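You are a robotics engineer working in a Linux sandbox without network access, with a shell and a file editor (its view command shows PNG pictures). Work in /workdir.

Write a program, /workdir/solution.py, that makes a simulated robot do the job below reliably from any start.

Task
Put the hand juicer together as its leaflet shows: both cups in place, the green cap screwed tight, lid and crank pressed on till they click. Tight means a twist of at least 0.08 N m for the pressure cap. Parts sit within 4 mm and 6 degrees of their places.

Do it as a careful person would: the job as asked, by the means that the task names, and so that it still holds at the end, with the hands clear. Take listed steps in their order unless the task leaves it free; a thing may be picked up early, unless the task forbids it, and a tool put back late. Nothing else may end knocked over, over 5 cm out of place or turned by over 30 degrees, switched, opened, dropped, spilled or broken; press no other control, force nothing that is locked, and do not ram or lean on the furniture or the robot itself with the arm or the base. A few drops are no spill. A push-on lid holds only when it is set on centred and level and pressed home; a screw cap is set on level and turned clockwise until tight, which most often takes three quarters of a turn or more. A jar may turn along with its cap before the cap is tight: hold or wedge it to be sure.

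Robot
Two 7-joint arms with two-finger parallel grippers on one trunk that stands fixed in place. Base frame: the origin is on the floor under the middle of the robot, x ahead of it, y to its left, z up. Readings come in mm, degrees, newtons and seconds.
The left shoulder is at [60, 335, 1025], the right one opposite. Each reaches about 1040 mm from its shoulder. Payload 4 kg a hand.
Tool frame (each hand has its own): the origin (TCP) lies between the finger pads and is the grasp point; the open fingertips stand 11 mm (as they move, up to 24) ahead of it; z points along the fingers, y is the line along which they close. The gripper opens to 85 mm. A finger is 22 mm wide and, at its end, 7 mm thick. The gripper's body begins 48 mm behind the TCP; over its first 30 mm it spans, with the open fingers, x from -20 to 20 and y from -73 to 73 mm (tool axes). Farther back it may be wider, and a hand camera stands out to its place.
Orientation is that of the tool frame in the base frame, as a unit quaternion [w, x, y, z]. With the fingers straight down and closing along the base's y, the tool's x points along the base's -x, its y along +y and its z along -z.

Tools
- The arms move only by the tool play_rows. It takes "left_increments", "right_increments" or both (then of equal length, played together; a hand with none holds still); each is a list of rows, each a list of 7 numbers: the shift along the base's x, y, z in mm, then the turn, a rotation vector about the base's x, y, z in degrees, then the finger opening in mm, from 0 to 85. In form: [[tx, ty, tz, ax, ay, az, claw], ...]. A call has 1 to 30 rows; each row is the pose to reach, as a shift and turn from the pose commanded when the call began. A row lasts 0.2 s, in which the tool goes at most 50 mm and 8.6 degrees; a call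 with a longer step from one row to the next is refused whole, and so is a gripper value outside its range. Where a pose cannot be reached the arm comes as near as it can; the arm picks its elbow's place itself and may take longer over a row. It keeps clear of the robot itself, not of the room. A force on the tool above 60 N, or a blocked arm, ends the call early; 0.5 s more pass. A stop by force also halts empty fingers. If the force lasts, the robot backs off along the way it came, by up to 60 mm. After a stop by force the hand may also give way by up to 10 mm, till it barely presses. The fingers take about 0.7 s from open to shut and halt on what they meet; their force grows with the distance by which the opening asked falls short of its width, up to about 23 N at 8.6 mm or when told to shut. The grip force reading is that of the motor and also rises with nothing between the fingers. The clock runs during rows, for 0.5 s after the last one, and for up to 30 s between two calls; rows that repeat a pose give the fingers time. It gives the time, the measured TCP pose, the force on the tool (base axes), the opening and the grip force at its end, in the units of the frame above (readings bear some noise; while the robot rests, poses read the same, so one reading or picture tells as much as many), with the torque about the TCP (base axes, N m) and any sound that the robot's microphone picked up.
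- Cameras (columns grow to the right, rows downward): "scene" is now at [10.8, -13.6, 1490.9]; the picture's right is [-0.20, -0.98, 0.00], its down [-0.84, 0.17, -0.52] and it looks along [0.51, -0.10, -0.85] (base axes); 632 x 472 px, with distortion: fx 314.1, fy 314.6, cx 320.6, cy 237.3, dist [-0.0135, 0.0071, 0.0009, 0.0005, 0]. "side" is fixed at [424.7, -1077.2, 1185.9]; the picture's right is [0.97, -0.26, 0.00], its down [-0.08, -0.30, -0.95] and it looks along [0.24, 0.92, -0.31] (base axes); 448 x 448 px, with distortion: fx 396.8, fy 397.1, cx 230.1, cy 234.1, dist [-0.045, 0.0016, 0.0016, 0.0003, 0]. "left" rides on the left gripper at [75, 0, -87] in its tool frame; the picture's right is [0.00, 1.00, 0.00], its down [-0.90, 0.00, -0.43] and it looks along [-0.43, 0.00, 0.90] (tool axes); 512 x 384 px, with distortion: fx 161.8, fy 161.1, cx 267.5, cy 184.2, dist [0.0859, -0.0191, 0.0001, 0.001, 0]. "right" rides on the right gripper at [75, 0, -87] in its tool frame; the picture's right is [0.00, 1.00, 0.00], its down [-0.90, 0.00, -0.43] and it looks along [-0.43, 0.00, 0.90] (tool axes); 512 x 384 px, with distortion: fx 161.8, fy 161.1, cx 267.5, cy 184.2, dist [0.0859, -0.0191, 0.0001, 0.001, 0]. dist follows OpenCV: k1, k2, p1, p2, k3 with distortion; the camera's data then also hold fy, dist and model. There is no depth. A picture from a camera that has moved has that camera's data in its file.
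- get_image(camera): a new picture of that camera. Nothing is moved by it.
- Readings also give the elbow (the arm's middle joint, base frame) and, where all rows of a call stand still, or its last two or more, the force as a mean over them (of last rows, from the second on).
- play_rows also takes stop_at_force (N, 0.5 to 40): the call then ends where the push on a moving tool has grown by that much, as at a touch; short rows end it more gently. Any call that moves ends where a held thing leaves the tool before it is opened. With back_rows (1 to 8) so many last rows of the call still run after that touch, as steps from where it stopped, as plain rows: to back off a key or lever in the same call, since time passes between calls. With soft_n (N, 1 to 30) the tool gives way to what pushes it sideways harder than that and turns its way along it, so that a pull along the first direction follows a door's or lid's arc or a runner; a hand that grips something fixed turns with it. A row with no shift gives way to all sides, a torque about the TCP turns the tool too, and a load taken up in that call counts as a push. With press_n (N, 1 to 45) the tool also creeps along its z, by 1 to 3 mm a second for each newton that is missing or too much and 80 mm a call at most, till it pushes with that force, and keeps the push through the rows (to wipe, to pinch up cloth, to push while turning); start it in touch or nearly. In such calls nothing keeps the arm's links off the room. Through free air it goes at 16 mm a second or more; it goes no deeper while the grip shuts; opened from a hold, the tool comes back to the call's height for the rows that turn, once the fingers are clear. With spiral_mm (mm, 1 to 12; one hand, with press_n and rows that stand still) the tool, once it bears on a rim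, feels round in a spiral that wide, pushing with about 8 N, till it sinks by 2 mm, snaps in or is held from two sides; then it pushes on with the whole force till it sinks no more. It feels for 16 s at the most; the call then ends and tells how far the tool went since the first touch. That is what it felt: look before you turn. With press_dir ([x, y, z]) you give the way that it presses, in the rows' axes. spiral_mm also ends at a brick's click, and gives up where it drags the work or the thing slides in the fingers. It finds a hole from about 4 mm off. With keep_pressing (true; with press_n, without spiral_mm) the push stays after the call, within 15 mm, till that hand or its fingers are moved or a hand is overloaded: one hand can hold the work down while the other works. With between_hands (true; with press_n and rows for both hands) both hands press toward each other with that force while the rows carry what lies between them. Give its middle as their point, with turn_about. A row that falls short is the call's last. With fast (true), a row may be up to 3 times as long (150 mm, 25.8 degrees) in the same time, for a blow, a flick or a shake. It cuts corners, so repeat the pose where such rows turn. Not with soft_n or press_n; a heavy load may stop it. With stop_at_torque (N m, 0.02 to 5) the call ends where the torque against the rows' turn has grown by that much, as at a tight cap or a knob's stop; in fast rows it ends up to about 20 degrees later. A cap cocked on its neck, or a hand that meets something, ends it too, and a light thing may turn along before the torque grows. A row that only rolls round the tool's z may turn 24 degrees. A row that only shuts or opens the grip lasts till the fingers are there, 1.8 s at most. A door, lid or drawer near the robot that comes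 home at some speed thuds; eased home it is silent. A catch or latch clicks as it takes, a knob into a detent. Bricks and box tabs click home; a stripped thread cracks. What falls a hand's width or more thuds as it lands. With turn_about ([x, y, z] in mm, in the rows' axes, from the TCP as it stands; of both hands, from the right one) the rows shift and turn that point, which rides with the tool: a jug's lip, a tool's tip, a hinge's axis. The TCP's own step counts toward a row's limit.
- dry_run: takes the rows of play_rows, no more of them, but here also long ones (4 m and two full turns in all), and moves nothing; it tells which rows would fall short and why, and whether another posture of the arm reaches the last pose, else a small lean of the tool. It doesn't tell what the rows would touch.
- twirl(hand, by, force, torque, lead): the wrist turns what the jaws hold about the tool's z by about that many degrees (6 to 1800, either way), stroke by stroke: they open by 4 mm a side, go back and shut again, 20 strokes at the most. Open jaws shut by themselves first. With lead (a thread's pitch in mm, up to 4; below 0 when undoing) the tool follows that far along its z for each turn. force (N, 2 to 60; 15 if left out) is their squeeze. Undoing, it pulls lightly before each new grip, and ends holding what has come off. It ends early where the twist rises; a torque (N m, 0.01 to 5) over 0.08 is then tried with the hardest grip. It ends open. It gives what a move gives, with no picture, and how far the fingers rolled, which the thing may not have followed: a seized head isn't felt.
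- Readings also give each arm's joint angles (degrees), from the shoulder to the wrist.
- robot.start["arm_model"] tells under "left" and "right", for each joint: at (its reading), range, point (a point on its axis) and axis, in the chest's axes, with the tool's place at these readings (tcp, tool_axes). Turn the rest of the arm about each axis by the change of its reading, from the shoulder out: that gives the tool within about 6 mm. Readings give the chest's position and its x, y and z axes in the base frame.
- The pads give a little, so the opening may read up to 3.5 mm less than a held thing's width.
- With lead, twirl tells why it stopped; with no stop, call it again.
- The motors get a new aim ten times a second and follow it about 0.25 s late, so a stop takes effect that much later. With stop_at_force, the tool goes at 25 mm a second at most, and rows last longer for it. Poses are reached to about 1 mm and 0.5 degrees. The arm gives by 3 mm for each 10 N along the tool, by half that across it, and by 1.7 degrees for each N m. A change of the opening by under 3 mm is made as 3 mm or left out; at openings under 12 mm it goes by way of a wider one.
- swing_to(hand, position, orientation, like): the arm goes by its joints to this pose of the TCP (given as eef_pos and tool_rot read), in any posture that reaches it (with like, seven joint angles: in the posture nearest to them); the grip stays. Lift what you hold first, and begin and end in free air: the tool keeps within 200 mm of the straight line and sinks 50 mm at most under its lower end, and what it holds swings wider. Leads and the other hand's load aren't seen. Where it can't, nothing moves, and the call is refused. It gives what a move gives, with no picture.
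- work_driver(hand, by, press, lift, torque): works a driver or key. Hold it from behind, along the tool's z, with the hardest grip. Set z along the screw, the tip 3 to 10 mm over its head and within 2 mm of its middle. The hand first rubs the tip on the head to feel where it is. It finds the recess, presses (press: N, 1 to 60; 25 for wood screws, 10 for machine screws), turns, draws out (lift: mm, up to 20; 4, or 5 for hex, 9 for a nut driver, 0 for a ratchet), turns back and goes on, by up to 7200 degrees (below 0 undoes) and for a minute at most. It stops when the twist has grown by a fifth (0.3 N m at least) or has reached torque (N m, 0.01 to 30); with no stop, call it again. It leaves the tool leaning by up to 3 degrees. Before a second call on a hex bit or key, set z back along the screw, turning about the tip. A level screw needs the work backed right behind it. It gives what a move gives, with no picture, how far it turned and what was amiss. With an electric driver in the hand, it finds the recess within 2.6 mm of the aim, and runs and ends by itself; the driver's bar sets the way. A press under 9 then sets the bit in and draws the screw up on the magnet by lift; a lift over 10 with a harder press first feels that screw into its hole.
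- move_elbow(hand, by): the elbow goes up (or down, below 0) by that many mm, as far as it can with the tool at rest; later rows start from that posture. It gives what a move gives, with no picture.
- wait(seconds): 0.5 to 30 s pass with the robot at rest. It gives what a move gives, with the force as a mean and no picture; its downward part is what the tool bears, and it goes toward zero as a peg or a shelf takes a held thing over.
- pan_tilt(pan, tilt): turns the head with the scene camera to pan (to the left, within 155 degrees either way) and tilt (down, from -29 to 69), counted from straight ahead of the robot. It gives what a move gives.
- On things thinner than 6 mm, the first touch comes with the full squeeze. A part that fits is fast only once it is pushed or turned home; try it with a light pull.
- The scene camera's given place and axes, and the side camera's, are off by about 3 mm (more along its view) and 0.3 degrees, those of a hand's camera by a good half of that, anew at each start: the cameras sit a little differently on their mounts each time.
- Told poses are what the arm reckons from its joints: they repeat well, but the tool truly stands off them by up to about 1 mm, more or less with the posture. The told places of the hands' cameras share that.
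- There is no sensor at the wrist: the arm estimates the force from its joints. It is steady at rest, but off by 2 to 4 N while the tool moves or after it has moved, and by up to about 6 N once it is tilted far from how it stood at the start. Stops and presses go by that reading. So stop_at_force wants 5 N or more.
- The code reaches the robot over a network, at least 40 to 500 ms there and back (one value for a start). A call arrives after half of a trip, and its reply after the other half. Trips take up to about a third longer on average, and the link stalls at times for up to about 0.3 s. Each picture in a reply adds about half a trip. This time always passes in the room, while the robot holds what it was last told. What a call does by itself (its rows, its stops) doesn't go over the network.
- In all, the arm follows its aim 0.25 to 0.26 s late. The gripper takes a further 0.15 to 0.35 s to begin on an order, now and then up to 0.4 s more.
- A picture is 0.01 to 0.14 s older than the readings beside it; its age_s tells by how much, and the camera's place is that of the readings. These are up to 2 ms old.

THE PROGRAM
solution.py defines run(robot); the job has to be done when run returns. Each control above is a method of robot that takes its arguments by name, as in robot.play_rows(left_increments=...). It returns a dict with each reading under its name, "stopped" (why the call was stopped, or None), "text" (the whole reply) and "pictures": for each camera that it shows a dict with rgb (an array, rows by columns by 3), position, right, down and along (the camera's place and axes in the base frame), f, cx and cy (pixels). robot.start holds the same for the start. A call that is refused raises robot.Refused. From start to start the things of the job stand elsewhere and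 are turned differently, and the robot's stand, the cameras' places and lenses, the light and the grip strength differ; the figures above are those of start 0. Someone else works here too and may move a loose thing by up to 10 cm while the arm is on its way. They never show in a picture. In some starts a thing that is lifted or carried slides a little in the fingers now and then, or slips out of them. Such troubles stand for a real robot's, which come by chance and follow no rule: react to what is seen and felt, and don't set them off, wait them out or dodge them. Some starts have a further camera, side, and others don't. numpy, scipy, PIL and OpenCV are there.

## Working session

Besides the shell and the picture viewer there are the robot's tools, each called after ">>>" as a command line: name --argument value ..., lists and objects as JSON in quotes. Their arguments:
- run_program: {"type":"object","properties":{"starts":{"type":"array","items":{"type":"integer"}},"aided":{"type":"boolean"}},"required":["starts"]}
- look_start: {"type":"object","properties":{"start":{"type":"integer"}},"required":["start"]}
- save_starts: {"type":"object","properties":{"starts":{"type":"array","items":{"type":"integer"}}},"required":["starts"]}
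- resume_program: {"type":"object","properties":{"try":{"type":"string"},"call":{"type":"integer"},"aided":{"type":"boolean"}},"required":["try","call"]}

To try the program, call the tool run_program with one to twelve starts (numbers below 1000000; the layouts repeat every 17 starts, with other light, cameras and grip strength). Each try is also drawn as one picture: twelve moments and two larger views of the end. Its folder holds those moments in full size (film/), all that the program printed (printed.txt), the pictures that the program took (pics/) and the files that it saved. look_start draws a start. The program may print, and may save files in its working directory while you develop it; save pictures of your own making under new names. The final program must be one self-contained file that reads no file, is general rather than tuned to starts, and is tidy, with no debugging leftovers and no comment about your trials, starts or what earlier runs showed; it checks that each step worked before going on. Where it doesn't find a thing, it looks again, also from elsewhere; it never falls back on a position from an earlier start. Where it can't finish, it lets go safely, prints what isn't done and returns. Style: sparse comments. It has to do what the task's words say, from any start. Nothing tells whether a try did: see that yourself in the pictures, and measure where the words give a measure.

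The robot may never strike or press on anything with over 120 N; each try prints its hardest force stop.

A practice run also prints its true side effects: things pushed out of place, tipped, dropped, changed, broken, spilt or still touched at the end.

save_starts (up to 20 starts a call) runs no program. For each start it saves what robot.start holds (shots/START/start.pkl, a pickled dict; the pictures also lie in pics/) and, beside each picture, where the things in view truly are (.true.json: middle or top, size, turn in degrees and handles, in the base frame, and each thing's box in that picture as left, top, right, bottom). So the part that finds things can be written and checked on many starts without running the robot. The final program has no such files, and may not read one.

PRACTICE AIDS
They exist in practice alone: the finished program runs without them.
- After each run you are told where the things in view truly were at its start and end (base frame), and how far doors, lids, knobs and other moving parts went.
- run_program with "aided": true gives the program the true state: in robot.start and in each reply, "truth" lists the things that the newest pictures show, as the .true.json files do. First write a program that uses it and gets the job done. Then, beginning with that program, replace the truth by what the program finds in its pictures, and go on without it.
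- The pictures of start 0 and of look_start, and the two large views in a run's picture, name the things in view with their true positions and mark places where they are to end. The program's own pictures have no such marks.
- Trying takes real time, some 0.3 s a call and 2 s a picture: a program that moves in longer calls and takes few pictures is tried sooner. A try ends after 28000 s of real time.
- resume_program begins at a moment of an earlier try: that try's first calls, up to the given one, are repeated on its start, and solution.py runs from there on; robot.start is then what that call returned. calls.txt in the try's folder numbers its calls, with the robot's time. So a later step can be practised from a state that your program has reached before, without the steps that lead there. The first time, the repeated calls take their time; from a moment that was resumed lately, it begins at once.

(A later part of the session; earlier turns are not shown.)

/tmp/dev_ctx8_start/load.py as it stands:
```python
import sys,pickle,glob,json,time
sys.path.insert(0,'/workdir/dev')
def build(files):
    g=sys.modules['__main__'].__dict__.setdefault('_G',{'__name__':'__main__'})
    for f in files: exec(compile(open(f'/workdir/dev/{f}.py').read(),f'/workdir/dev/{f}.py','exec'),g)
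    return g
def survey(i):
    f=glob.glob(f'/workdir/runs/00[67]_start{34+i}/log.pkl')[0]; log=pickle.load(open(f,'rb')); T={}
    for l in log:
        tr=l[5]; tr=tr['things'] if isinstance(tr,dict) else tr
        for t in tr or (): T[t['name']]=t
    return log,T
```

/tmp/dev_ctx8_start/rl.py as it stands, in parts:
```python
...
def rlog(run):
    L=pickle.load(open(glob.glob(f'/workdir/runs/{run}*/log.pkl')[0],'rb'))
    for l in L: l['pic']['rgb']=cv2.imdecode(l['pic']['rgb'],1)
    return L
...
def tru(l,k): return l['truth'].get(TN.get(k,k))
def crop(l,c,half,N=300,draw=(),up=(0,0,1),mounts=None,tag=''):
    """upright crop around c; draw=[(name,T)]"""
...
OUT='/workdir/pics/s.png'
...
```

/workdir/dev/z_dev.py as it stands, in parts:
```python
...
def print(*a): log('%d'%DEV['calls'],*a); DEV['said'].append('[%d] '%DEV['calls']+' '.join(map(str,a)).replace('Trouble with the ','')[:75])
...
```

>>> run_program --starts '[325,329,330,332,333,336,338,339]' --aided true

```text
start 325: the program ran to its end; ended at 479 s after 211 calls; force stops 0; side effects: none; picture: runs/051_start325/film.png
truly, at the start (base frame, mm): juicer stand middle [617.0, -75.0, 804.0], turned -91.0 degrees; juice cup middle [570.0, -409.0, 784.0], turned -82.0 degrees; juicer bowl middle [517.0, 289.0, 792.0], turned -94.0 degrees; seal ring middle [470.0, 104.0, 756.0], turned -142.0 degrees; auger middle [431.0, -403.0, 823.0], turned 48.0 degrees; strainer middle [687.0, -297.0, 788.0], turned -91.0 degrees; pulp cup middle [474.0, -110.0, 784.0], turned -90.0 degrees; pusher middle [738.0, -117.0, 773.0], turned 102.0 degrees; juicer lid middle [702.0, -438.0, 779.0], turned -96.0 degrees; crank middle [631.0, 111.0, 765.0], turned 48.0 degrees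; pressure cap middle [755.0, 171.0, 761.0], turned -122.0 degrees; juicer board middle [597.0, -74.0, 748.0], turned -91.0 degrees
truly, at the end (base frame, mm): juicer stand middle [617.0, -75.0, 804.0], turned -91.0 degrees; juice cup middle [614.0, -193.0, 790.0], turned -69.0 degrees; juicer bowl middle [644.0, -57.0, 886.0], turned -91.0 degrees; seal ring middle [470.0, 104.0, 756.0], turned -142.0 degrees; auger middle [431.0, -403.0, 823.0], turned 48.0 degrees; strainer middle [687.0, -297.0, 788.0], turned -91.0 degrees; pulp cup middle [620.0, 43.0, 790.0], turned 13.0 degrees; pusher middle [738.0, -117.0, 773.0], turned 102.0 degrees; juicer lid middle [702.0, -438.0, 779.0], turned -96.0 degrees; crank middle [631.0, 111.0, 765.0], turned 48.0 degrees; pressure cap middle [755.0, 171.0, 761.0], turned -122.0 degrees; kitchen cloth middle [638.0, -711.0, 763.0], its own corners [[606.0, -807.0, 746.0], [680.0, -779.0, 741.0], [649.0, -630.0, 741.0], [530.0, -682.0, 741.0]], 24% lying open
done 2; [108] bowl: it slipped out of the fingers. [210] bowl: it is not to be found. [210] Stopped: the bowl could not be put in place. Not done: bowl, cap, seal, str

start 329: the program ran to its end; ended at 951 s after 575 calls; force stops 0; side effects: none; picture: runs/051_start329/film.png
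truly, at the start (base frame, mm): juicer stand middle [514.0, 95.0, 804.0], turned -88.0 degrees; juice cup middle [472.0, -116.0, 784.0], turned 4.0 degrees; juicer bowl middle [451.0, 479.0, 792.0], turned 57.0 degrees; seal ring middle [320.0, 208.0, 754.0], turned -156.0 degrees; auger middle [344.0, -25.0, 823.0], turned 147.0 degrees; strainer middle [659.0, -141.0, 788.0], turned -77.0 degrees; pulp cup middle [649.0, 330.0, 784.0], turned -73.0 degrees; pusher middle [376.0, -271.0, 773.0], turned -78.0 degrees; juicer lid middle [487.0, -310.0, 779.0], turned -83.0 degrees; crank middle [356.0, 272.0, 765.0], turned 41.0 degrees; pressure cap middle [531.0, 282.0, 761.0], turned -10.0 degrees; juicer board middle [495.0, 95.0, 748.0], turned -88.0 degrees
truly, at the end (base frame, mm): juicer stand middle [514.0, 95.0, 804.0], turned -88.0 degrees; juice cup middle [520.0, -23.0, 790.0], turned 126.0 degrees; juicer bowl middle [523.0, 96.0, 872.0], turned -88.0 degrees; seal ring middle [513.0, 95.0, 841.0], turned -42.0 degrees; auger middle [513.0, 96.0, 921.0], turned 164.0 degrees; strainer middle [513.0, 95.0, 882.0], turned 0.0 degrees; pulp cup middle [510.0, 213.0, 790.0], turned -56.0 degrees; pusher middle [549.0, 97.0, 947.0], turned 149.0 degrees; juicer lid middle [514.0, 95.0, 927.0], turned -88.0 degrees; crank middle [480.0, 95.0, 995.0], turned -88.0 degrees; pressure cap middle [510.0, 199.0, 865.0], turned -53.0 degrees; kitchen cloth middle [537.0, -661.0, 763.0], its own corners [[506.0, -757.0, 746.0], [579.0, -729.0, 741.0], [549.0, -581.0, 741.0], [430.0, -632.0, 741.0]], 24% lying open
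done 10; [112] bowl: it slipped out of the fingers. [411] auger: it slipped out of the fingers.

start 330: the program ran to its end; ended at 1119 s after 648 calls; force stops 0; side effects: none; picture: runs/051_start330/film.png
truly, at the start (base frame, mm): juicer stand middle [569.0, -112.0, 804.0], turned -88.0 degrees; juice cup middle [407.0, -256.0, 784.0], turned -63.0 degrees; juicer bowl middle [552.0, 279.0, 792.0], turned -62.0 degrees; seal ring middle [388.0, -24.0, 756.0], turned 69.0 degrees; auger middle [401.0, -424.0, 823.0], turned 137.0 degrees; strainer middle [702.0, -376.0, 788.0], turned -113.0 degrees; pulp cup middle [421.0, 83.0, 784.0], turned -88.0 degrees; pusher middle [463.0, -507.0, 773.0], turned 160.0 degrees; juicer lid middle [553.0, -381.0, 779.0], turned -2.0 degrees; crank middle [362.0, 67.0, 757.0], turned -170.0 degrees; pressure cap middle [709.0, -132.0, 761.0], turned 116.0 degrees; juicer board middle [549.0, -113.0, 748.0], turned -88.0 degrees
truly, at the end (base frame, mm): juicer stand middle [569.0, -112.0, 804.0], turned -88.0 degrees; juice cup middle [574.0, -230.0, 790.0], turned -75.0 degrees; juicer bowl middle [579.0, -113.0, 872.0], turned -87.0 degrees; seal ring middle [569.0, -113.0, 841.0], turned 89.0 degrees; auger middle [570.0, -113.0, 921.0], turned -31.0 degrees; strainer middle [569.0, -113.0, 882.0], turned -64.0 degrees; pulp cup middle [565.0, 7.0, 790.0], turned 5.0 degrees; pusher middle [605.0, -110.0, 947.0], turned -122.0 degrees; juicer lid middle [569.0, -113.0, 927.0], turned -85.0 degrees; crank middle [536.0, -114.0, 995.0], turned -88.0 degrees; pressure cap middle [564.0, -9.0, 865.0], turned 103.0 degrees
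done 10; [69] juice cup: it is no longer where it was. [324] strainer: it slipped out of the fingers. [392] auger: it slipped out of the fingers.

start 332: the program ran to its end; ended at 1171 s after 587 calls; force stops 0; side effects: none; picture: runs/051_start332/film.png
truly, at the start (base frame, mm): juicer stand middle [588.0, -52.0, 804.0], turned -90.0 degrees; juice cup middle [485.0, -260.0, 784.0], turned 165.0 degrees; juicer bowl middle [589.0, 324.0, 792.0], turned -89.0 degrees; seal ring middle [447.0, 94.0, 756.0], turned -26.0 degrees; auger middle [505.0, -385.0, 823.0], turned 139.0 degrees; strainer middle [664.0, -272.0, 788.0], turned -90.0 degrees; pulp cup middle [428.0, 230.0, 784.0], turned 58.0 degrees; pusher middle [747.0, -182.0, 761.0], turned 111.0 degrees; juicer lid middle [662.0, -416.0, 779.0], turned 143.0 degrees; crank middle [448.0, -46.0, 773.0], turned 0.0 degrees; pressure cap middle [478.0, 315.0, 761.0], turned 62.0 degrees; juicer board middle [568.0, -52.0, 748.0], turned -90.0 degrees
truly, at the end (base frame, mm): juicer stand middle [588.0, -52.0, 804.0], turned -90.0 degrees; juice cup middle [588.0, -170.0, 790.0], turned 150.0 degrees; juicer bowl middle [597.0, -52.0, 872.0], turned -89.0 degrees; seal ring middle [588.0, -52.0, 841.0], turned -9.0 degrees; auger middle [587.0, -52.0, 921.0], turned -141.0 degrees; strainer middle [587.0, -52.0, 882.0], turned 12.0 degrees; pulp cup middle [587.0, 66.0, 790.0], turned 133.0 degrees; pusher middle [622.0, -51.0, 947.0], turned -127.0 degrees; juicer lid middle [587.0, -52.0, 927.0], turned -89.0 degrees; crank middle [554.0, -52.0, 995.0], turned -88.0 degrees; pressure cap middle [586.0, 52.0, 865.0], turned 79.0 degrees; kitchen cloth middle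 [638.0, -761.0, 763.0], its own corners [[606.0, -857.0, 746.0], [680.0, -829.0, 741.0], [649.0, -680.0, 741.0], [530.0, -732.0, 741.0]], 24% lying open
done 10; [341] strainer: it slipped out of the fingers. [410] auger: it slipped out of the fingers.

start 333: the program ran to its end; ended at 495 s after 221 calls; force stops 0; side effects: none; picture: runs/051_start333/film.png
truly, at the start (base frame, mm): juicer stand middle [564.0, -19.0, 804.0], turned -90.0 degrees; juice cup middle [425.0, -219.0, 784.0], turned -90.0 degrees; juicer bowl middle [579.0, 374.0, 792.0], turned 78.0 degrees; seal ring middle [366.0, 103.0, 752.0], turned -108.0 degrees; auger middle [417.0, -390.0, 823.0], turned -36.0 degrees; strainer middle [707.0, -289.0, 788.0], turned -7.0 degrees; pulp cup middle [389.0, 190.0, 784.0], turned 114.0 degrees; pusher middle [540.0, -215.0, 773.0], turned -81.0 degrees; juicer lid middle [591.0, -440.0, 777.0], turned -90.0 degrees; crank middle [358.0, -13.0, 758.0], turned -165.0 degrees; pressure cap middle [686.0, 42.0, 761.0], turned 110.0 degrees; juicer board middle [544.0, -19.0, 748.0], turned -90.0 degrees
truly, at the end (base frame, mm): juicer stand middle [564.0, -19.0, 804.0], turned -90.0 degrees; juice cup middle [565.0, -137.0, 790.0], turned 46.0 degrees; juicer bowl middle [585.0, -28.0, 886.0], turned -89.0 degrees; seal ring middle [366.0, 103.0, 752.0], turned -108.0 degrees; auger middle [417.0, -390.0, 823.0], turned -36.0 degrees; strainer middle [707.0, -289.0, 788.0], turned -7.0 degrees; pulp cup middle [562.0, 99.0, 790.0], turned 99.0 degrees; pusher middle [540.0, -215.0, 773.0], turned -81.0 degrees; juicer lid middle [591.0, -440.0, 777.0], turned -90.0 degrees; crank middle [358.0, -13.0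, 758.0], turned -165.0 degrees; pressure cap middle [686.0, 42.0, 761.0], turned 110.0 degrees; kitchen cloth middle [588.0, -761.0, 763.0], its own corners [[556.0, -857.0, 746.0], [630.0, -829.0, 741.0], [599.0, -680.0, 741.0], [480.0, -732.0, 741.0]], 24% lying open
done 2; [112] bowl: it slipped out of the fingers. [220] bowl: it is not to be found. [220] Stopped: the bowl could not be put in place. Not done: bowl, cap, seal, str

start 336: the program ran to its end; ended at 968 s after 595 calls; force stops 0; side effects: none; picture: runs/051_start336/film.png
truly, at the start (base frame, mm): juicer stand middle [665.0, -21.0, 804.0], turned 92.0 degrees; juice cup middle [432.0, -235.0, 784.0], turned 108.0 degrees; juicer bowl middle [536.0, 362.0, 792.0], turned -162.0 degrees; seal ring middle [416.0, 113.0, 756.0], turned -89.0 degrees; auger middle [515.0, -58.0, 823.0], turned -49.0 degrees; strainer middle [629.0, -290.0, 788.0], turned -3.0 degrees; pulp cup middle [582.0, 203.0, 784.0], turned -46.0 degrees; pusher middle [377.0, 183.0, 773.0], turned 48.0 degrees; juicer lid middle [563.0, -435.0, 775.0], turned -3.0 degrees; crank middle [518.0, -174.0, 765.0], turned -57.0 degrees; pressure cap middle [505.0, 228.0, 761.0], turned -96.0 degrees; juicer board middle [537.0, 5.0, 748.0], turned -89.0 degrees
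truly, at the end (base frame, mm): juicer stand middle [665.0, -21.0, 804.0], turned 92.0 degrees; juice cup middle [660.0, 97.0, 790.0], turned 97.0 degrees; juicer bowl middle [654.0, -20.0, 872.0], turned 93.0 degrees; seal ring middle [664.0, -19.0, 841.0], turned 29.0 degrees; auger middle [664.0, -19.0, 921.0], turned -9.0 degrees; strainer middle [664.0, -20.0, 882.0], turned 97.0 degrees; pulp cup middle [670.0, -139.0, 790.0], turned -29.0 degrees; pusher middle [630.0, -22.0, 947.0], turned 126.0 degrees; juicer lid middle [664.0, -19.0, 927.0], turned 93.0 degrees; crank middle [697.0, -18.0, 995.0], turned 92.0 degrees; pressure cap middle [669.0, -123.0, 865.0], turned 124.0 degrees; kitchen cloth middle [588.0, -761.0, 763.0], its own corners [[556.0, -857.0, 746.0], [630.0, -829.0, 741.0], [599.0, -680.0, 741.0], [480.0, -732.0, 741.0]], 24% lying open
done 10; [349] auger: it slipped out of the fingers. [440] pusher: it slipped out of the fingers.

start 338: the program ran to its end; ended at 1402 s after 787 calls; force stops 0; side effects: none; picture: runs/051_start338/film.png
truly, at the start (base frame, mm): juicer stand middle [549.0, 12.0, 804.0], turned -89.0 degrees; juice cup middle [498.0, -201.0, 784.0], turned 102.0 degrees; juicer bowl middle [479.0, 340.0, 792.0], turned -165.0 degrees; seal ring middle [505.0, 200.0, 756.0], turned 94.0 degrees; auger middle [399.0, -191.0, 823.0], turned 118.0 degrees; strainer middle [660.0, -306.0, 788.0], turned -89.0 degrees; pulp cup middle [400.0, -3.0, 784.0], turned 15.0 degrees; pusher middle [401.0, -80.0, 773.0], turned -98.0 degrees; juicer lid middle [504.0, -342.0, 779.0], turned 144.0 degrees; crank middle [677.0, 3.0, 765.0], turned 146.0 degrees; pressure cap middle [380.0,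 171.0, 761.0], turned 88.0 degrees; juicer board middle [529.0, 11.0, 748.0], turned -89.0 degrees
truly, at the end (base frame, mm): juicer stand middle [549.0, 12.0, 804.0], turned -89.0 degrees; juice cup middle [552.0, -107.0, 790.0], turned -122.0 degrees; juicer bowl middle [560.0, 12.0, 872.0], turned -88.0 degrees; seal ring middle [550.0, 12.0, 841.0], turned 43.0 degrees; auger middle [550.0, 12.0, 921.0], turned 179.0 degrees; strainer middle [550.0, 12.0, 882.0], turned 50.0 degrees; pulp cup middle [546.0, 129.0, 790.0], turned 106.0 degrees; pusher middle [586.0, 12.0, 947.0], turned -92.0 degrees; juicer lid middle [550.0, 11.0, 927.0], turned -88.0 degrees; crank middle [517.0, 10.0, 995.0], turned -88.0 degrees; pressure cap middle [547.0, 115.0, 865.0], turned 140.0 degrees; kitchen cloth middle [588.0, -661.0, 763.0], its own corners [[556.0, -757.0, 746.0], [629.0, -729.0, 741.0], [599.0, -580.0, 741.0], [480.0, -632.0, 741.0]], 24% lying open
done 10; [375] auger: it slipped out of the fingers. [412] auger: it slipped out of the fingers. [436] auger: it is no longer where it was. [590] pusher: it slipped out of the fingers.

start 339: the program ran to its end; ended at 1211 s after 654 calls; force stops 0; side effects: none; picture: runs/051_start339/film.png
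truly, at the start (base frame, mm): juicer stand middle [611.0, 114.0, 804.0], turned -89.0 degrees; juice cup middle [462.0, -47.0, 784.0], turned 61.0 degrees; juicer bowl middle [549.0, 506.0, 792.0], turned -139.0 degrees; seal ring middle [463.0, 180.0, 756.0], turned 65.0 degrees; auger middle [552.0, -104.0, 823.0], turned 15.0 degrees; strainer middle [738.0, -138.0, 788.0], turned -132.0 degrees; pulp cup middle [440.0, 313.0, 784.0], turned -16.0 degrees; pusher middle [470.0, -251.0, 773.0], turned 36.0 degrees; juicer lid middle [615.0, -318.0, 776.0], turned -175.0 degrees; crank middle [549.0, 310.0, 765.0], turned -142.0 degrees; pressure cap middle [733.0, 315.0, 761.0], turned 154.0 degrees; juicer board middle [591.0, 114.0, 748.0], turned -89.0 degrees
truly, at the end (base frame, mm): juicer stand middle [611.0, 114.0, 804.0], turned -89.0 degrees; juice cup middle [612.0, -5.0, 790.0], turned 122.0 degrees; juicer bowl middle [620.0, 114.0, 872.0], turned -89.0 degrees; seal ring middle [610.0, 114.0, 841.0], turned 80.0 degrees; auger middle [610.0, 114.0, 921.0], turned 166.0 degrees; strainer middle [610.0, 114.0, 882.0], turned -55.0 degrees; pulp cup middle [610.0, 232.0, 790.0], turned 45.0 degrees; pusher middle [644.0, 116.0, 949.0], turned 146.0 degrees; juicer lid middle [610.0, 114.0, 928.0], turned -88.0 degrees; crank middle [577.0, 115.0, 995.0], turned -91.0 degrees; pressure cap middle [608.0, 218.0, 865.0], turned 155.0 degrees; kitchen cloth middle [638.0, -661.0, 763.0], its own corners [[606.0, -757.0, 746.0], [679.0, -729.0, 741.0], [649.0, -580.0, 741.0], [530.0, -632.0, 741.0]], 24% lying open
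done 10; [141] bowl: it slipped out of the fingers. [430] auger: it slipped out of the fingers.
```

```bash
cd /workdir; cp final_v2.py solution.py; for r in 325 333; do grep -v "move_elbow\|swing_to\|track\|surveyed" runs/051_start$r/notes.txt | awk '$1+0>=100' | cut -c1-150 | head -14; done; grep -h "DROPPED bowl" -A6 runs/051_start3{29,39}/notes.txt | cut -c1-140; cd dev; cat > t.py <<'E'
from rl import *
ims=[]
for run,c in(('051_start325',108),('051_start333',112)):
    ls=[l for l in rlog(run) if l['call']>c][:4]; t=tru(ls[-1],'bowl'); print(t)
    ims.append(np.hstack([crop(l,t['centre'],130,300) for l in ls]))
cv2.imwrite(OUT,np.vstack(ims)[...,::-1])
E
python3 t.py
```

```text
100 166s gripped bowl: width=9.90 expected=10 err[-0.8 0.4 0.3] tilt 0:0 yaw -0.3
102 167s in hand bowl: support=[0.57 827.7] moved=[0.93 -0.14 0.68 0.27 -0.09 -0.02] err[-1.2 1.3 0.3] tilt 0:0 yaw -0.3
108 DROPPED bowl [25.6 17.4 0.00]
108 Trouble with the bowl: it slipped out of the fingers.
125 200s wide bowl: score=0.14 at=[633.3 -59.0 837.0] 
131 234s located bowl: score=0.19 by=0.00 err[-5.0 -1.3 -8.2] tilt 6:16 yaw -0.3
143 260s wide bowl: score=0.15 at=[642.5 -48.0 836.9] err[-5.0 -1.3 -8.2] tilt 6:16 yaw -0.3
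151 301s located bowl: score=0.12 by=0.00 err[2.8 9.1 -8.2] tilt 7:16 yaw -0.7
175 347s wide bowl: score=0.13 at=[628.4 -60.3 834.2] err[2.8 9.1 -8.2] tilt 7:16 yaw -0.7
181 382s located bowl: score=0.15 by=0.00 err[-7.5 -1.0 -11.5] tilt 3:16 yaw 5.6
204 421s wide bowl: score=0.11 at=[644.0 -55.4 831.3] err[-7.5 -1.0 -11.5] tilt 3:16 yaw 5.6
210 457s located bowl: score=0.10 by=0.00 err[7.7 0.1 -14.4] tilt 3:16 yaw 1.3
210 Trouble with the bowl: it is not to be found.
210 Stopped: the bowl could not be put in place. Not done: bowl, cap, seal, strainer, auger, lid, pusher, crank.
101 167s pregrasp bowl: score=0.49 err[1.7 -0.4 0.2] tilt 0:0 yaw 0.2
104 172s gripped bowl: width=10.00 expected=10 err[1.5 -0.8 0.3] tilt 0:0 yaw 0.2
106 174s in hand bowl: support=[0.61 907.9] moved=[-0.93 -0.12 0.73 -0.05 -0.24 -0.14] err[2.3 -1.0 0.9] tilt 0:0 yaw -0.6
112 DROPPED bowl [21.8 -8.8 0.00]
112 Trouble with the bowl: it slipped out of the fingers.
130 212s wide bowl: score=0.14 at=[568.0 -28.2 834.2] 
136 247s located bowl: score=0.17 by=0.00 err[-7.6 1.6 -11.8] tilt 1:15 yaw 7.0
148 266s wide bowl: score=0.15 at=[571.8 -27.3 835.1] err[-7.6 1.6 -11.8] tilt 1:15 yaw 7.0
154 300s located bowl: score=0.17 by=0.00 err[-6.0 2.3 -10.4] tilt 3:15 yaw 7.6
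181 351s wide bowl: score=0.13 at=[567.7 -26.7 831.9] err[-6.0 2.3 -10.4] tilt 3:15 yaw 7.6
187 386s located bowl: score=0.10 by=0.00 err[-7.7 1.6 -14.1] tilt 0:15 yaw 2.3
214 438s wide bowl: score=0.13 at=[569.9 -30.5 832.0] err[-7.7 1.6 -14.1] tilt 0:15 yaw 2.3
220 474s located bowl: score=0.16 by=0.00 err[-5.5 -2.2 -14.0] tilt 0:15 yaw 2.3
220 Trouble with the bowl: it is not to be found.
112 DROPPED bowl [17.9 6.0 0.00]
112 Trouble with the bowl: it slipped out of the fingers.
   [113] move_elbow left
126 196s wide bowl: score=0.33 at=[528.4 97.3 840.4] 
132 232s located bowl: score=0.26 by=0.59 err[-0.6 -0.8 0.1] tilt 10:10 yaw 0.5
138 243s located bowl: score=0.43 by=0.83 err[-1.0 -0.6 0.8] tilt 10:10 yaw 0.7
138 243s plan bowl: arm=left kind=[0 0 0] cost=0.00 final=True opening=32 goal=[513.7 94.3 832.0] err[-1.0 -0.6 0.8] tilt 10:10 yaw 0.7
--
141 DROPPED bowl [3.4 -5.2 0.00]
141 Trouble with the bowl: it slipped out of the fingers.
155 276s wide bowl: score=0.28 at=[616.1 110.6 838.8] 
   [156] move_elbow left
162 312s located bowl: score=0.23 by=3.36 err[-1.1 -0.6 1.0] tilt 9:9 yaw 0.1
168 334s located bowl: score=0.30 by=2.25 err[-1.9 1.4 0.5] tilt 10:9 yaw 0.3
   [175] move_elbow left
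{'name': 'juicer bowl', 'centre': [644.0, -57.0, 886.0], 'size': [256.0, 135.0, 80.0], 'yaw': -91.0, 'tilt': 16, 'foot_top_z': [828.0, 944.0], 'call': 125}
{'name': 'juicer bowl', 'centre': [585.0, -28.0, 886.0], 'size': [256.0, 135.0, 80.0], 'yaw': -89.0, 'tilt': 15, 'foot_top_z': [825.0, 946.0], 'call': 130}
```

View /workdir/pics/s.png

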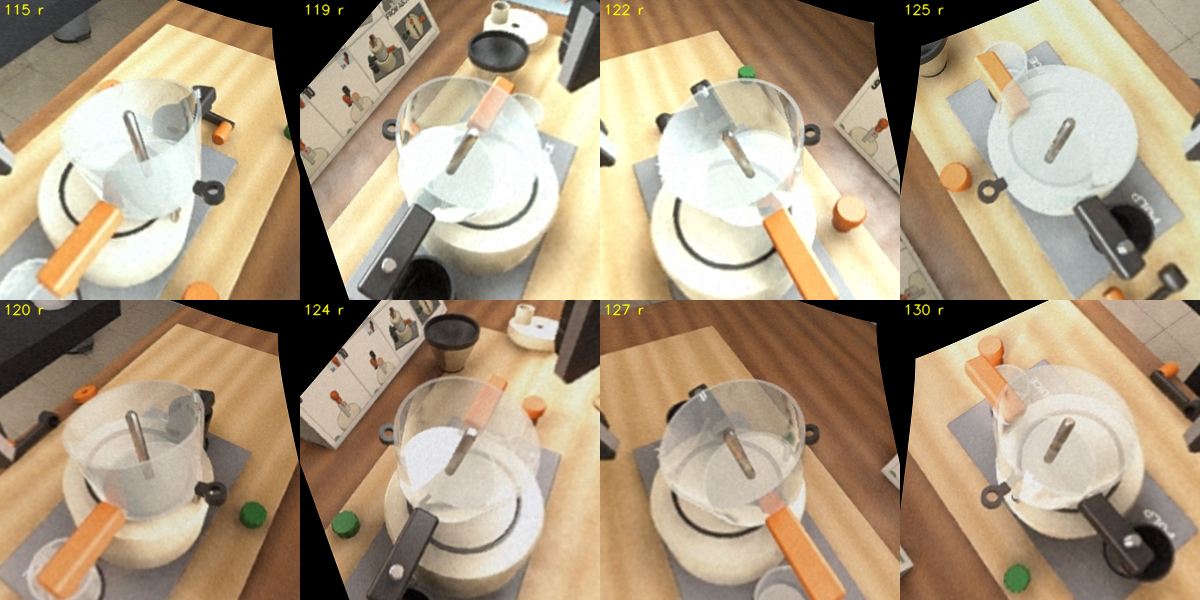

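```bash
cd /workdir/dev; ls; cat mk.sh; wc -l *.py | tail -50; cat tlodge.py
```

```text
a_geom.py
anom.py
b_hand.py
b_parts.py
c_vision.py
calib.pkl
d_arm.py
d_arm_048.bak
dimfit.py
dims.py
e1.py
e2.py
e3.py
e4.py
e_find.py
e_find_045.bak
ed.py
f_plan.old
f_plan.py
f_plan_045.bak
fin.py
fing.py
fitdims.py
fitdims2.py
g_job.old
g_job.py
g_job_045.bak
g_job_048.bak
judge.py
lib0.py
load.py
mk.sh
ov.py
pl.py
rl.py
stats.py
stats2.py
t.py
t2.py
t_hand.py
tfall.py
tfind.py
thand2.py
tj.py
tlodge.py
tmem.py
tplan.py
tr.py
tshow.py
tsing.py
tsyn.py
view.py
why.py
world0.pkl
world1.pkl
world10.pkl
world11.pkl
world12.pkl
world13.pkl
world14.pkl
world15.pkl
world16.pkl
world17.pkl
world18.pkl
world19.pkl
world2.pkl
world3.pkl
world4.pkl
world5.pkl
world6.pkl
world7.pkl
world8.pkl
world9.pkl
x1.py
x10.py
x11.py
x12.py
x13.py
x14.py
x2.py
x3.py
x4.py
x5.py
x6.py
x7.py
x8.py
x9.py
z_dev.py
#!/bin/bash
# mk.sh [experiment file]: dev build of solution.py
cd /workdir/dev; cat a_geom.py b_hand.py b_parts.py c_vision.py d_arm.py e_find.py f_plan.py g_job.py z_dev.py $1 > ../solution.py; python3 -c "import ast;ast.parse(open('/workdir/solution.py').read())"
    39 e3.py
    26 e4.py
   322 e_find.py
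     4 ed.py
   320 f_plan.py
    18 fin.py
    30 fing.py
    50 fitdims.py
    41 fitdims2.py
   637 g_job.py
    11 judge.py
    46 lib0.py
    12 load.py
    10 ov.py
    13 pl.py
    33 rl.py
     9 stats.py
    24 stats2.py
     6 t.py
    16 t2.py
    23 t_hand.py
    25 tfall.py
    31 tfind.py
    27 thand2.py
     5 tj.py
    16 tlodge.py
    15 tmem.py
    46 tplan.py
     7 tr.py
    16 tshow.py
    17 tsing.py
    39 tsyn.py
    30 view.py
    14 why.py
     5 x1.py
     5 x10.py
    14 x11.py
    17 x12.py
    30 x13.py
    15 x14.py
     2 x2.py
    14 x3.py
    11 x4.py
    14 x5.py
    13 x6.py
    17 x7.py
    12 x8.py
    22 x9.py
    68 z_dev.py
  3204 total
from rl import *
import time,re
G['note']=lambda *a,**k:None
def one(a):
    run,name,c=a; L=rlog(run); ls=[l for l in L if l['call']>c][:4]
    ck=pickle.load(open(f'/workdir/runs/{run}/ck_{name}.pkl','rb'))
    W=World(); W.poses=dict(ls[-1]['poses']); W.poses.pop(name,None); W.table=ck['table']; W.upset={name}
    V=[mkview(l) for l in ls]; t=time.time(); s,T=W.lodged(name,V); tr=tru(ls[-1],name)
    return '%s %s score %.2f err %s tilt %.0f:%s  %.0fs'%(run,name,s,(apply(T,boxmid(name))-tr['centre']).round(),tilt_of(T),tr['tilt'],time.time()-t)
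C=[]
for d in sorted(glob.glob('/workdir/runs/04[67]_start*/log.pkl')):
    d=d[:-8]
    for m in re.finditer(r'^(\d+) DROPPED (auger|strainer|lid)',open(d+'/notes.txt').read(),re.M): C.append((d.split('/')[-1],m[2],int(m[1])))
if __name__=='__main__':
    from multiprocessing import Pool
    for r in Pool(2).imap(one,C): print(r,flush=True)
```

```bash
cd /workdir/dev; cat fin.py; grep -n "def \|^class " ../solution.py | head -200; wc -l ../solution.py
```

```text
"""Builds the final solution.py: the modules without the development hooks."""
import ast,sys
src=''.join(open(f'/workdir/dev/{m}.py').read() for m in 'a_geom b_hand b_parts c_vision d_arm e_find f_plan g_job'.split())
drop=set()
for n in ast.walk(ast.parse(src)):
    if isinstance(n,ast.Expr) and isinstance(n.value,ast.Call) and getattr(n.value.func,'id','') in('note','peek','checkpoint'):
        drop|=set(range(n.lineno,n.end_lineno+1))
out=''.join(l for i,l in enumerate(src.splitlines(True),1) if i not in drop)
tree=ast.parse(out)
for f in ast.walk(tree):
    if isinstance(f,ast.FunctionDef):
        st={n.id for n in ast.walk(f) if isinstance(n,ast.Name) and isinstance(n.ctx,ast.Store)}|{h.name for h in ast.walk(f) if isinstance(h,ast.ExceptHandler) and h.name}|{a.arg for a in f.args.args}
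        ld={n.id for n in ast.walk(f) if isinstance(n,ast.Name) and isinstance(n.ctx,ast.Load)}
        if st-ld-{'_','self'}: print('unused in',f.name,st-ld-{'_','self'})
used={n.id for n in ast.walk(tree) if isinstance(n,ast.Name) and isinstance(n.ctx,ast.Load)}|{n.attr for n in ast.walk(tree) if isinstance(n,ast.Attribute) and isinstance(n.ctx,ast.Load)}
defs={n.name for n in ast.walk(tree) if isinstance(n,(ast.FunctionDef,ast.ClassDef))}|{n.id for s in tree.body if isinstance(s,ast.Assign) for n in ast.walk(s) if isinstance(n,ast.Name) and isinstance(n.ctx,ast.Store)}|{n.attr for n in ast.walk(tree) if isinstance(n,ast.Attribute) and isinstance(n.ctx,ast.Store)}
print('never used:',defs-used-{'run','__init__'}); print(len(out.splitlines()),'lines, longest',max(map(len,out.splitlines())))
open(sys.argv[1] if sys.argv[1:] else '/workdir/solution.py','w').write(out)
18:def vec(*a):
22:def norm(v):
26:def unit(v):
31:def turn(degrees):
35:def turn_of(R):
39:def frame(p=(0, 0, 0), R=None):
47:def shift(x=0.0, y=0.0, z=0.0):
51:def spin(axis, degrees):
59:def rx(a):
63:def ry(a):
67:def rz(a):
71:def inv(T):
75:def apply(T, points):
79:def nudged(T, step, pivot=(0, 0, 0)):
85:def angle(a, b):
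89:def dot(a, b):
93:def heading(v):
97:def wrap(a):
101:def apart(A, B):
105:def blend(A, B, t):
111:class Round:
114:    def __init__(self, profile, rims=(), sides=(), at=(0, 0), clear=False, colour=None):
123:    def ring(self, r, z, normal, gap):
129:    def creases(self, gap):
132:    def limbs(self, eye, gap):
147:    def skin(self, gap):
154:    def corners(self):
157:    def hides(self, points, eye):
172:    def distance(self, points):
185:def rod(r, z0, z1, at=(0, 0), rims=(1, 2), colour=None):
189:def tube(inner, outer, z0, z1, at=(0, 0), rims=(1, 2, 3), sides=(1,), clear=False, colour=None):
193:class Block:
196:    def __init__(self, low, high, drawn=True, colour=None):
200:    def creases(self, gap):
203:    def limbs(self, eye, gap):
214:    def skin(self, gap):
222:    def corners(self):
225:    def hides(self, points, eye):
230:    def distance(self, points):
235:class Shape:
238:    def __init__(self, *solids, gap=3.0, keyed=False, shown=lambda p: p[:, 2] > -0.1):
251:    def hides(self, points, eye):
258:    def edges(self, eye):
265:    def distance(self, points):
269:def tip_of(opening):
274:def hand_pieces(opening):
293:def filled(corners):
298:def hand_cloud():
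304:def hand_hulls(opening):
308:def hand_gaps(T, opening, cloud, far=30.0):
326:def cup(**look):
392:def above(x, limit, width):
409:class View:
412:    def __init__(self, picture, mount, hand=None, opening=85.0, strangers=()):
434:    def balance(self, board):
445:    def like(self, colour):
452:    def paint(self, mask, points):
459:    def pose(self):
463:    def eye(self):
466:    def mask(self, T, pieces):
473:    def shifted(self, by):
478:    def shows(self, point, others=()):
481:    def unmasked(self):
486:    def project(self, points):
499:    def slopes(self, points):
504:    def outline(self, shape, T, others=()):
514:    def match(self, shape, T, reach, others=()):
535:def sample(image, uv):
543:def covered(points, eye, others):
554:def lever(points, pull, pivot):
558:def robust_step(A, way, weight, reach, so_far):
566:def fit(shape, T, views, freedom, others=(), reaches=(4, 3, 2, 1.5, 1.2), axes=np.eye(3), pivot=None, focus=np.inf):
582:def support(shape, T, views, others=()):
590:def patches(shape, T, view, others):
603:def colouring(shape, T, views, others=()):
611:def scan(shape, T, views, others, radius, step, coloured=True, lifts=(0,)):
617:    def moved(uv, J):
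633:def calibrate(views, shape, T, freedom, trust):
668:class Trouble(Exception):
672:class Lost(Trouble):
676:def pointing(p, yaw=0.0, lean=0.0):
681:class Arm:
682:    def __init__(self, rig, side):
690:    def read(self, name):
694:    def other(self):
698:    def pose(self):
703:    def swivel(self):
709:    def tool_at(self, joints):
716:    def forearm(self, p, z, swivel=20.0):
725:    def posture(self, T):
731:    def cramped(self, wrist):
735:    def forearm_axes(self, p, z):
741:    def flexion(self, p, z):
746:    def flexed(self, p, z):
754:    def strain(self, T):
764:    def limb(self, T):
769:    def distance(self, T):
772:    def drawn_in(self, p, z, least=0.0):
779:    def raised(self, T, height):
782:    def sweep(self, A, B):
799:def paced(start, poses, step=45.0, swing=8.0):
810:class Rig:
811:    def __init__(self, robot):
815:    def call(self, name, **options):
825:    def rows(arm, start, poses):
828:    def reaches(self, arm, poses):
835:    def play(self, paths, **options):
848:    def go(self, arm, poses, step=45.0, swing=8.0, **options):
851:    def twist(self, arm, degrees, pivot, **options):
858:    def untwist(self, arm):
868:    def set_grip(self, arm, opening):
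883:def tilt_of(T):
887:def floor_plan(height):
891:def mosaic(views, grid, layers):
902:class World:
905:    def __init__(self):
908:    def others(self, *without):
911:    def middle(self, name):
914:    def ground(self, points, margin=0.0):
915:        def over(name):
921:    def brink(self, points):
926:    def level_at(self, points, name):
935:    def rested(self, name, T):
939:    def lose(self, name):
943:    def shadows(self):
948:    def find_fixture(self, name, view, xs, ys, yaws, z, lean=0.0):
959:    def find_stand(self, view):
962:    def refitted(self, name, views, radius=18, swing=4):
968:    def find_surroundings(self, views):
987:    def find_slab(self, shape, views, measure, yaws):
1001:    def odd_colour(self, view, name):
1016:    def haunts(self, name):
1023:    def spots(self, name, views):
1035:    def anchor(self, name):
1039:    def tilts(self, name):
1042:    def rests(self, name, spot, tilt):
1048:    def tipped(self, name, T):
1059:    def crowded(self, name, T):
1069:    def score(self, name, T, views):
1073:    def settle(self, name, T, views, reaches=(5, 4, 3, 2, 1.5, 1.2)):
1086:    def nearest(views, spot, others):
1089:    def search_at(self, name, spot, views):
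1102:    def best(self, name, found, views):
1115:    def orient_cap(self, views):
1131:    def search(self, name, views, spots=()):
1140:    def lodged(self, name, views):
1151:    def hunt(self, name, views, spots=()):
1166:    def find_again(self, name, views):
1173:    def follow(self, names, views):
1182:    def anchored(self, name, point, views):
1184:        def fitted(seen_in, freedom):
1219:def grasp_by(name, index, azimuth, lean, flip):
1227:def grasps(name):
1232:def seating_price(grasp):
1236:def backed(T, distance):
1240:def overdraft(margin):
1245:def shortfall(gap, least, ample):
1249:def slant(tools):
1254:def distrust(arm, tools, failed):
1260:def touching(point, R, opening):
1266:class Planner:
1269:    def __init__(self, rig, world, name=None):
1273:    def floor_gap(self, points):
1276:    def hand_over_floor(self, T, opening):
1280:    def load_gap(self, P, cloud):
1285:    def room(self, arm, T, opening, load=None):
1293:    def foot(self, arm, T, opening, load):
1295:        def clearance(back):
1303:    def route(self, arm, B, opening, load=None):
1326:    def inland(self, arm, load, goal):
1342:    def viewpoints(self, arms, target, size, distance, slopes, earlier=(), avoid=None):
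1364:    def at_part(self, P, grasp):
1369:    def pick_cost(self, arm, P, grasp, limit):
1390:    def taking(self, P, usable, onward=(0, 0)):
1397:    def taking_cost(self, P, usable, onward=(0, 0)):
1405:    def put_cost(self, arm, P, grasp, entry):
1414:    def plan(self, goals, prices, entry, price_of, failed=(), sequel=lambda i: 0):
1443:    def free_places(self, R):
1459:    def seating_costs(self, seats, entry):
1461:        def cost(arm, grasp):
1468:    def relay(self, tilt, price, failed, onward):
1471:        def sequel(k):
1482:    def regrasp(self, failed, onward=(0, 0)):
1490:    def place_for(self, load, tilt, failed):
1498:    def handiest(self, choices, opening, rise):
1548:class Load:
1551:    def __init__(self, name, plan, pose):
1556:    def held(self):
1560:    def slid(self):
1564:class Job:
1565:    def __init__(self, robot):
1572:    def planner(self, name=None):
1577:    def glide(self, poses):
1582:    def route(self, arm, T, opening):
1587:    def travel(self, arm, T, opening=85.0):
1609:    def check(self, arm, stopped=None):
1617:    def park(self, arm):
1626:    def ease(self, arm, T, step=5.0, enough=2.0):
1638:    def picture(self, arm=None):
1649:    def overview(self):
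2116 ../solution.py
```

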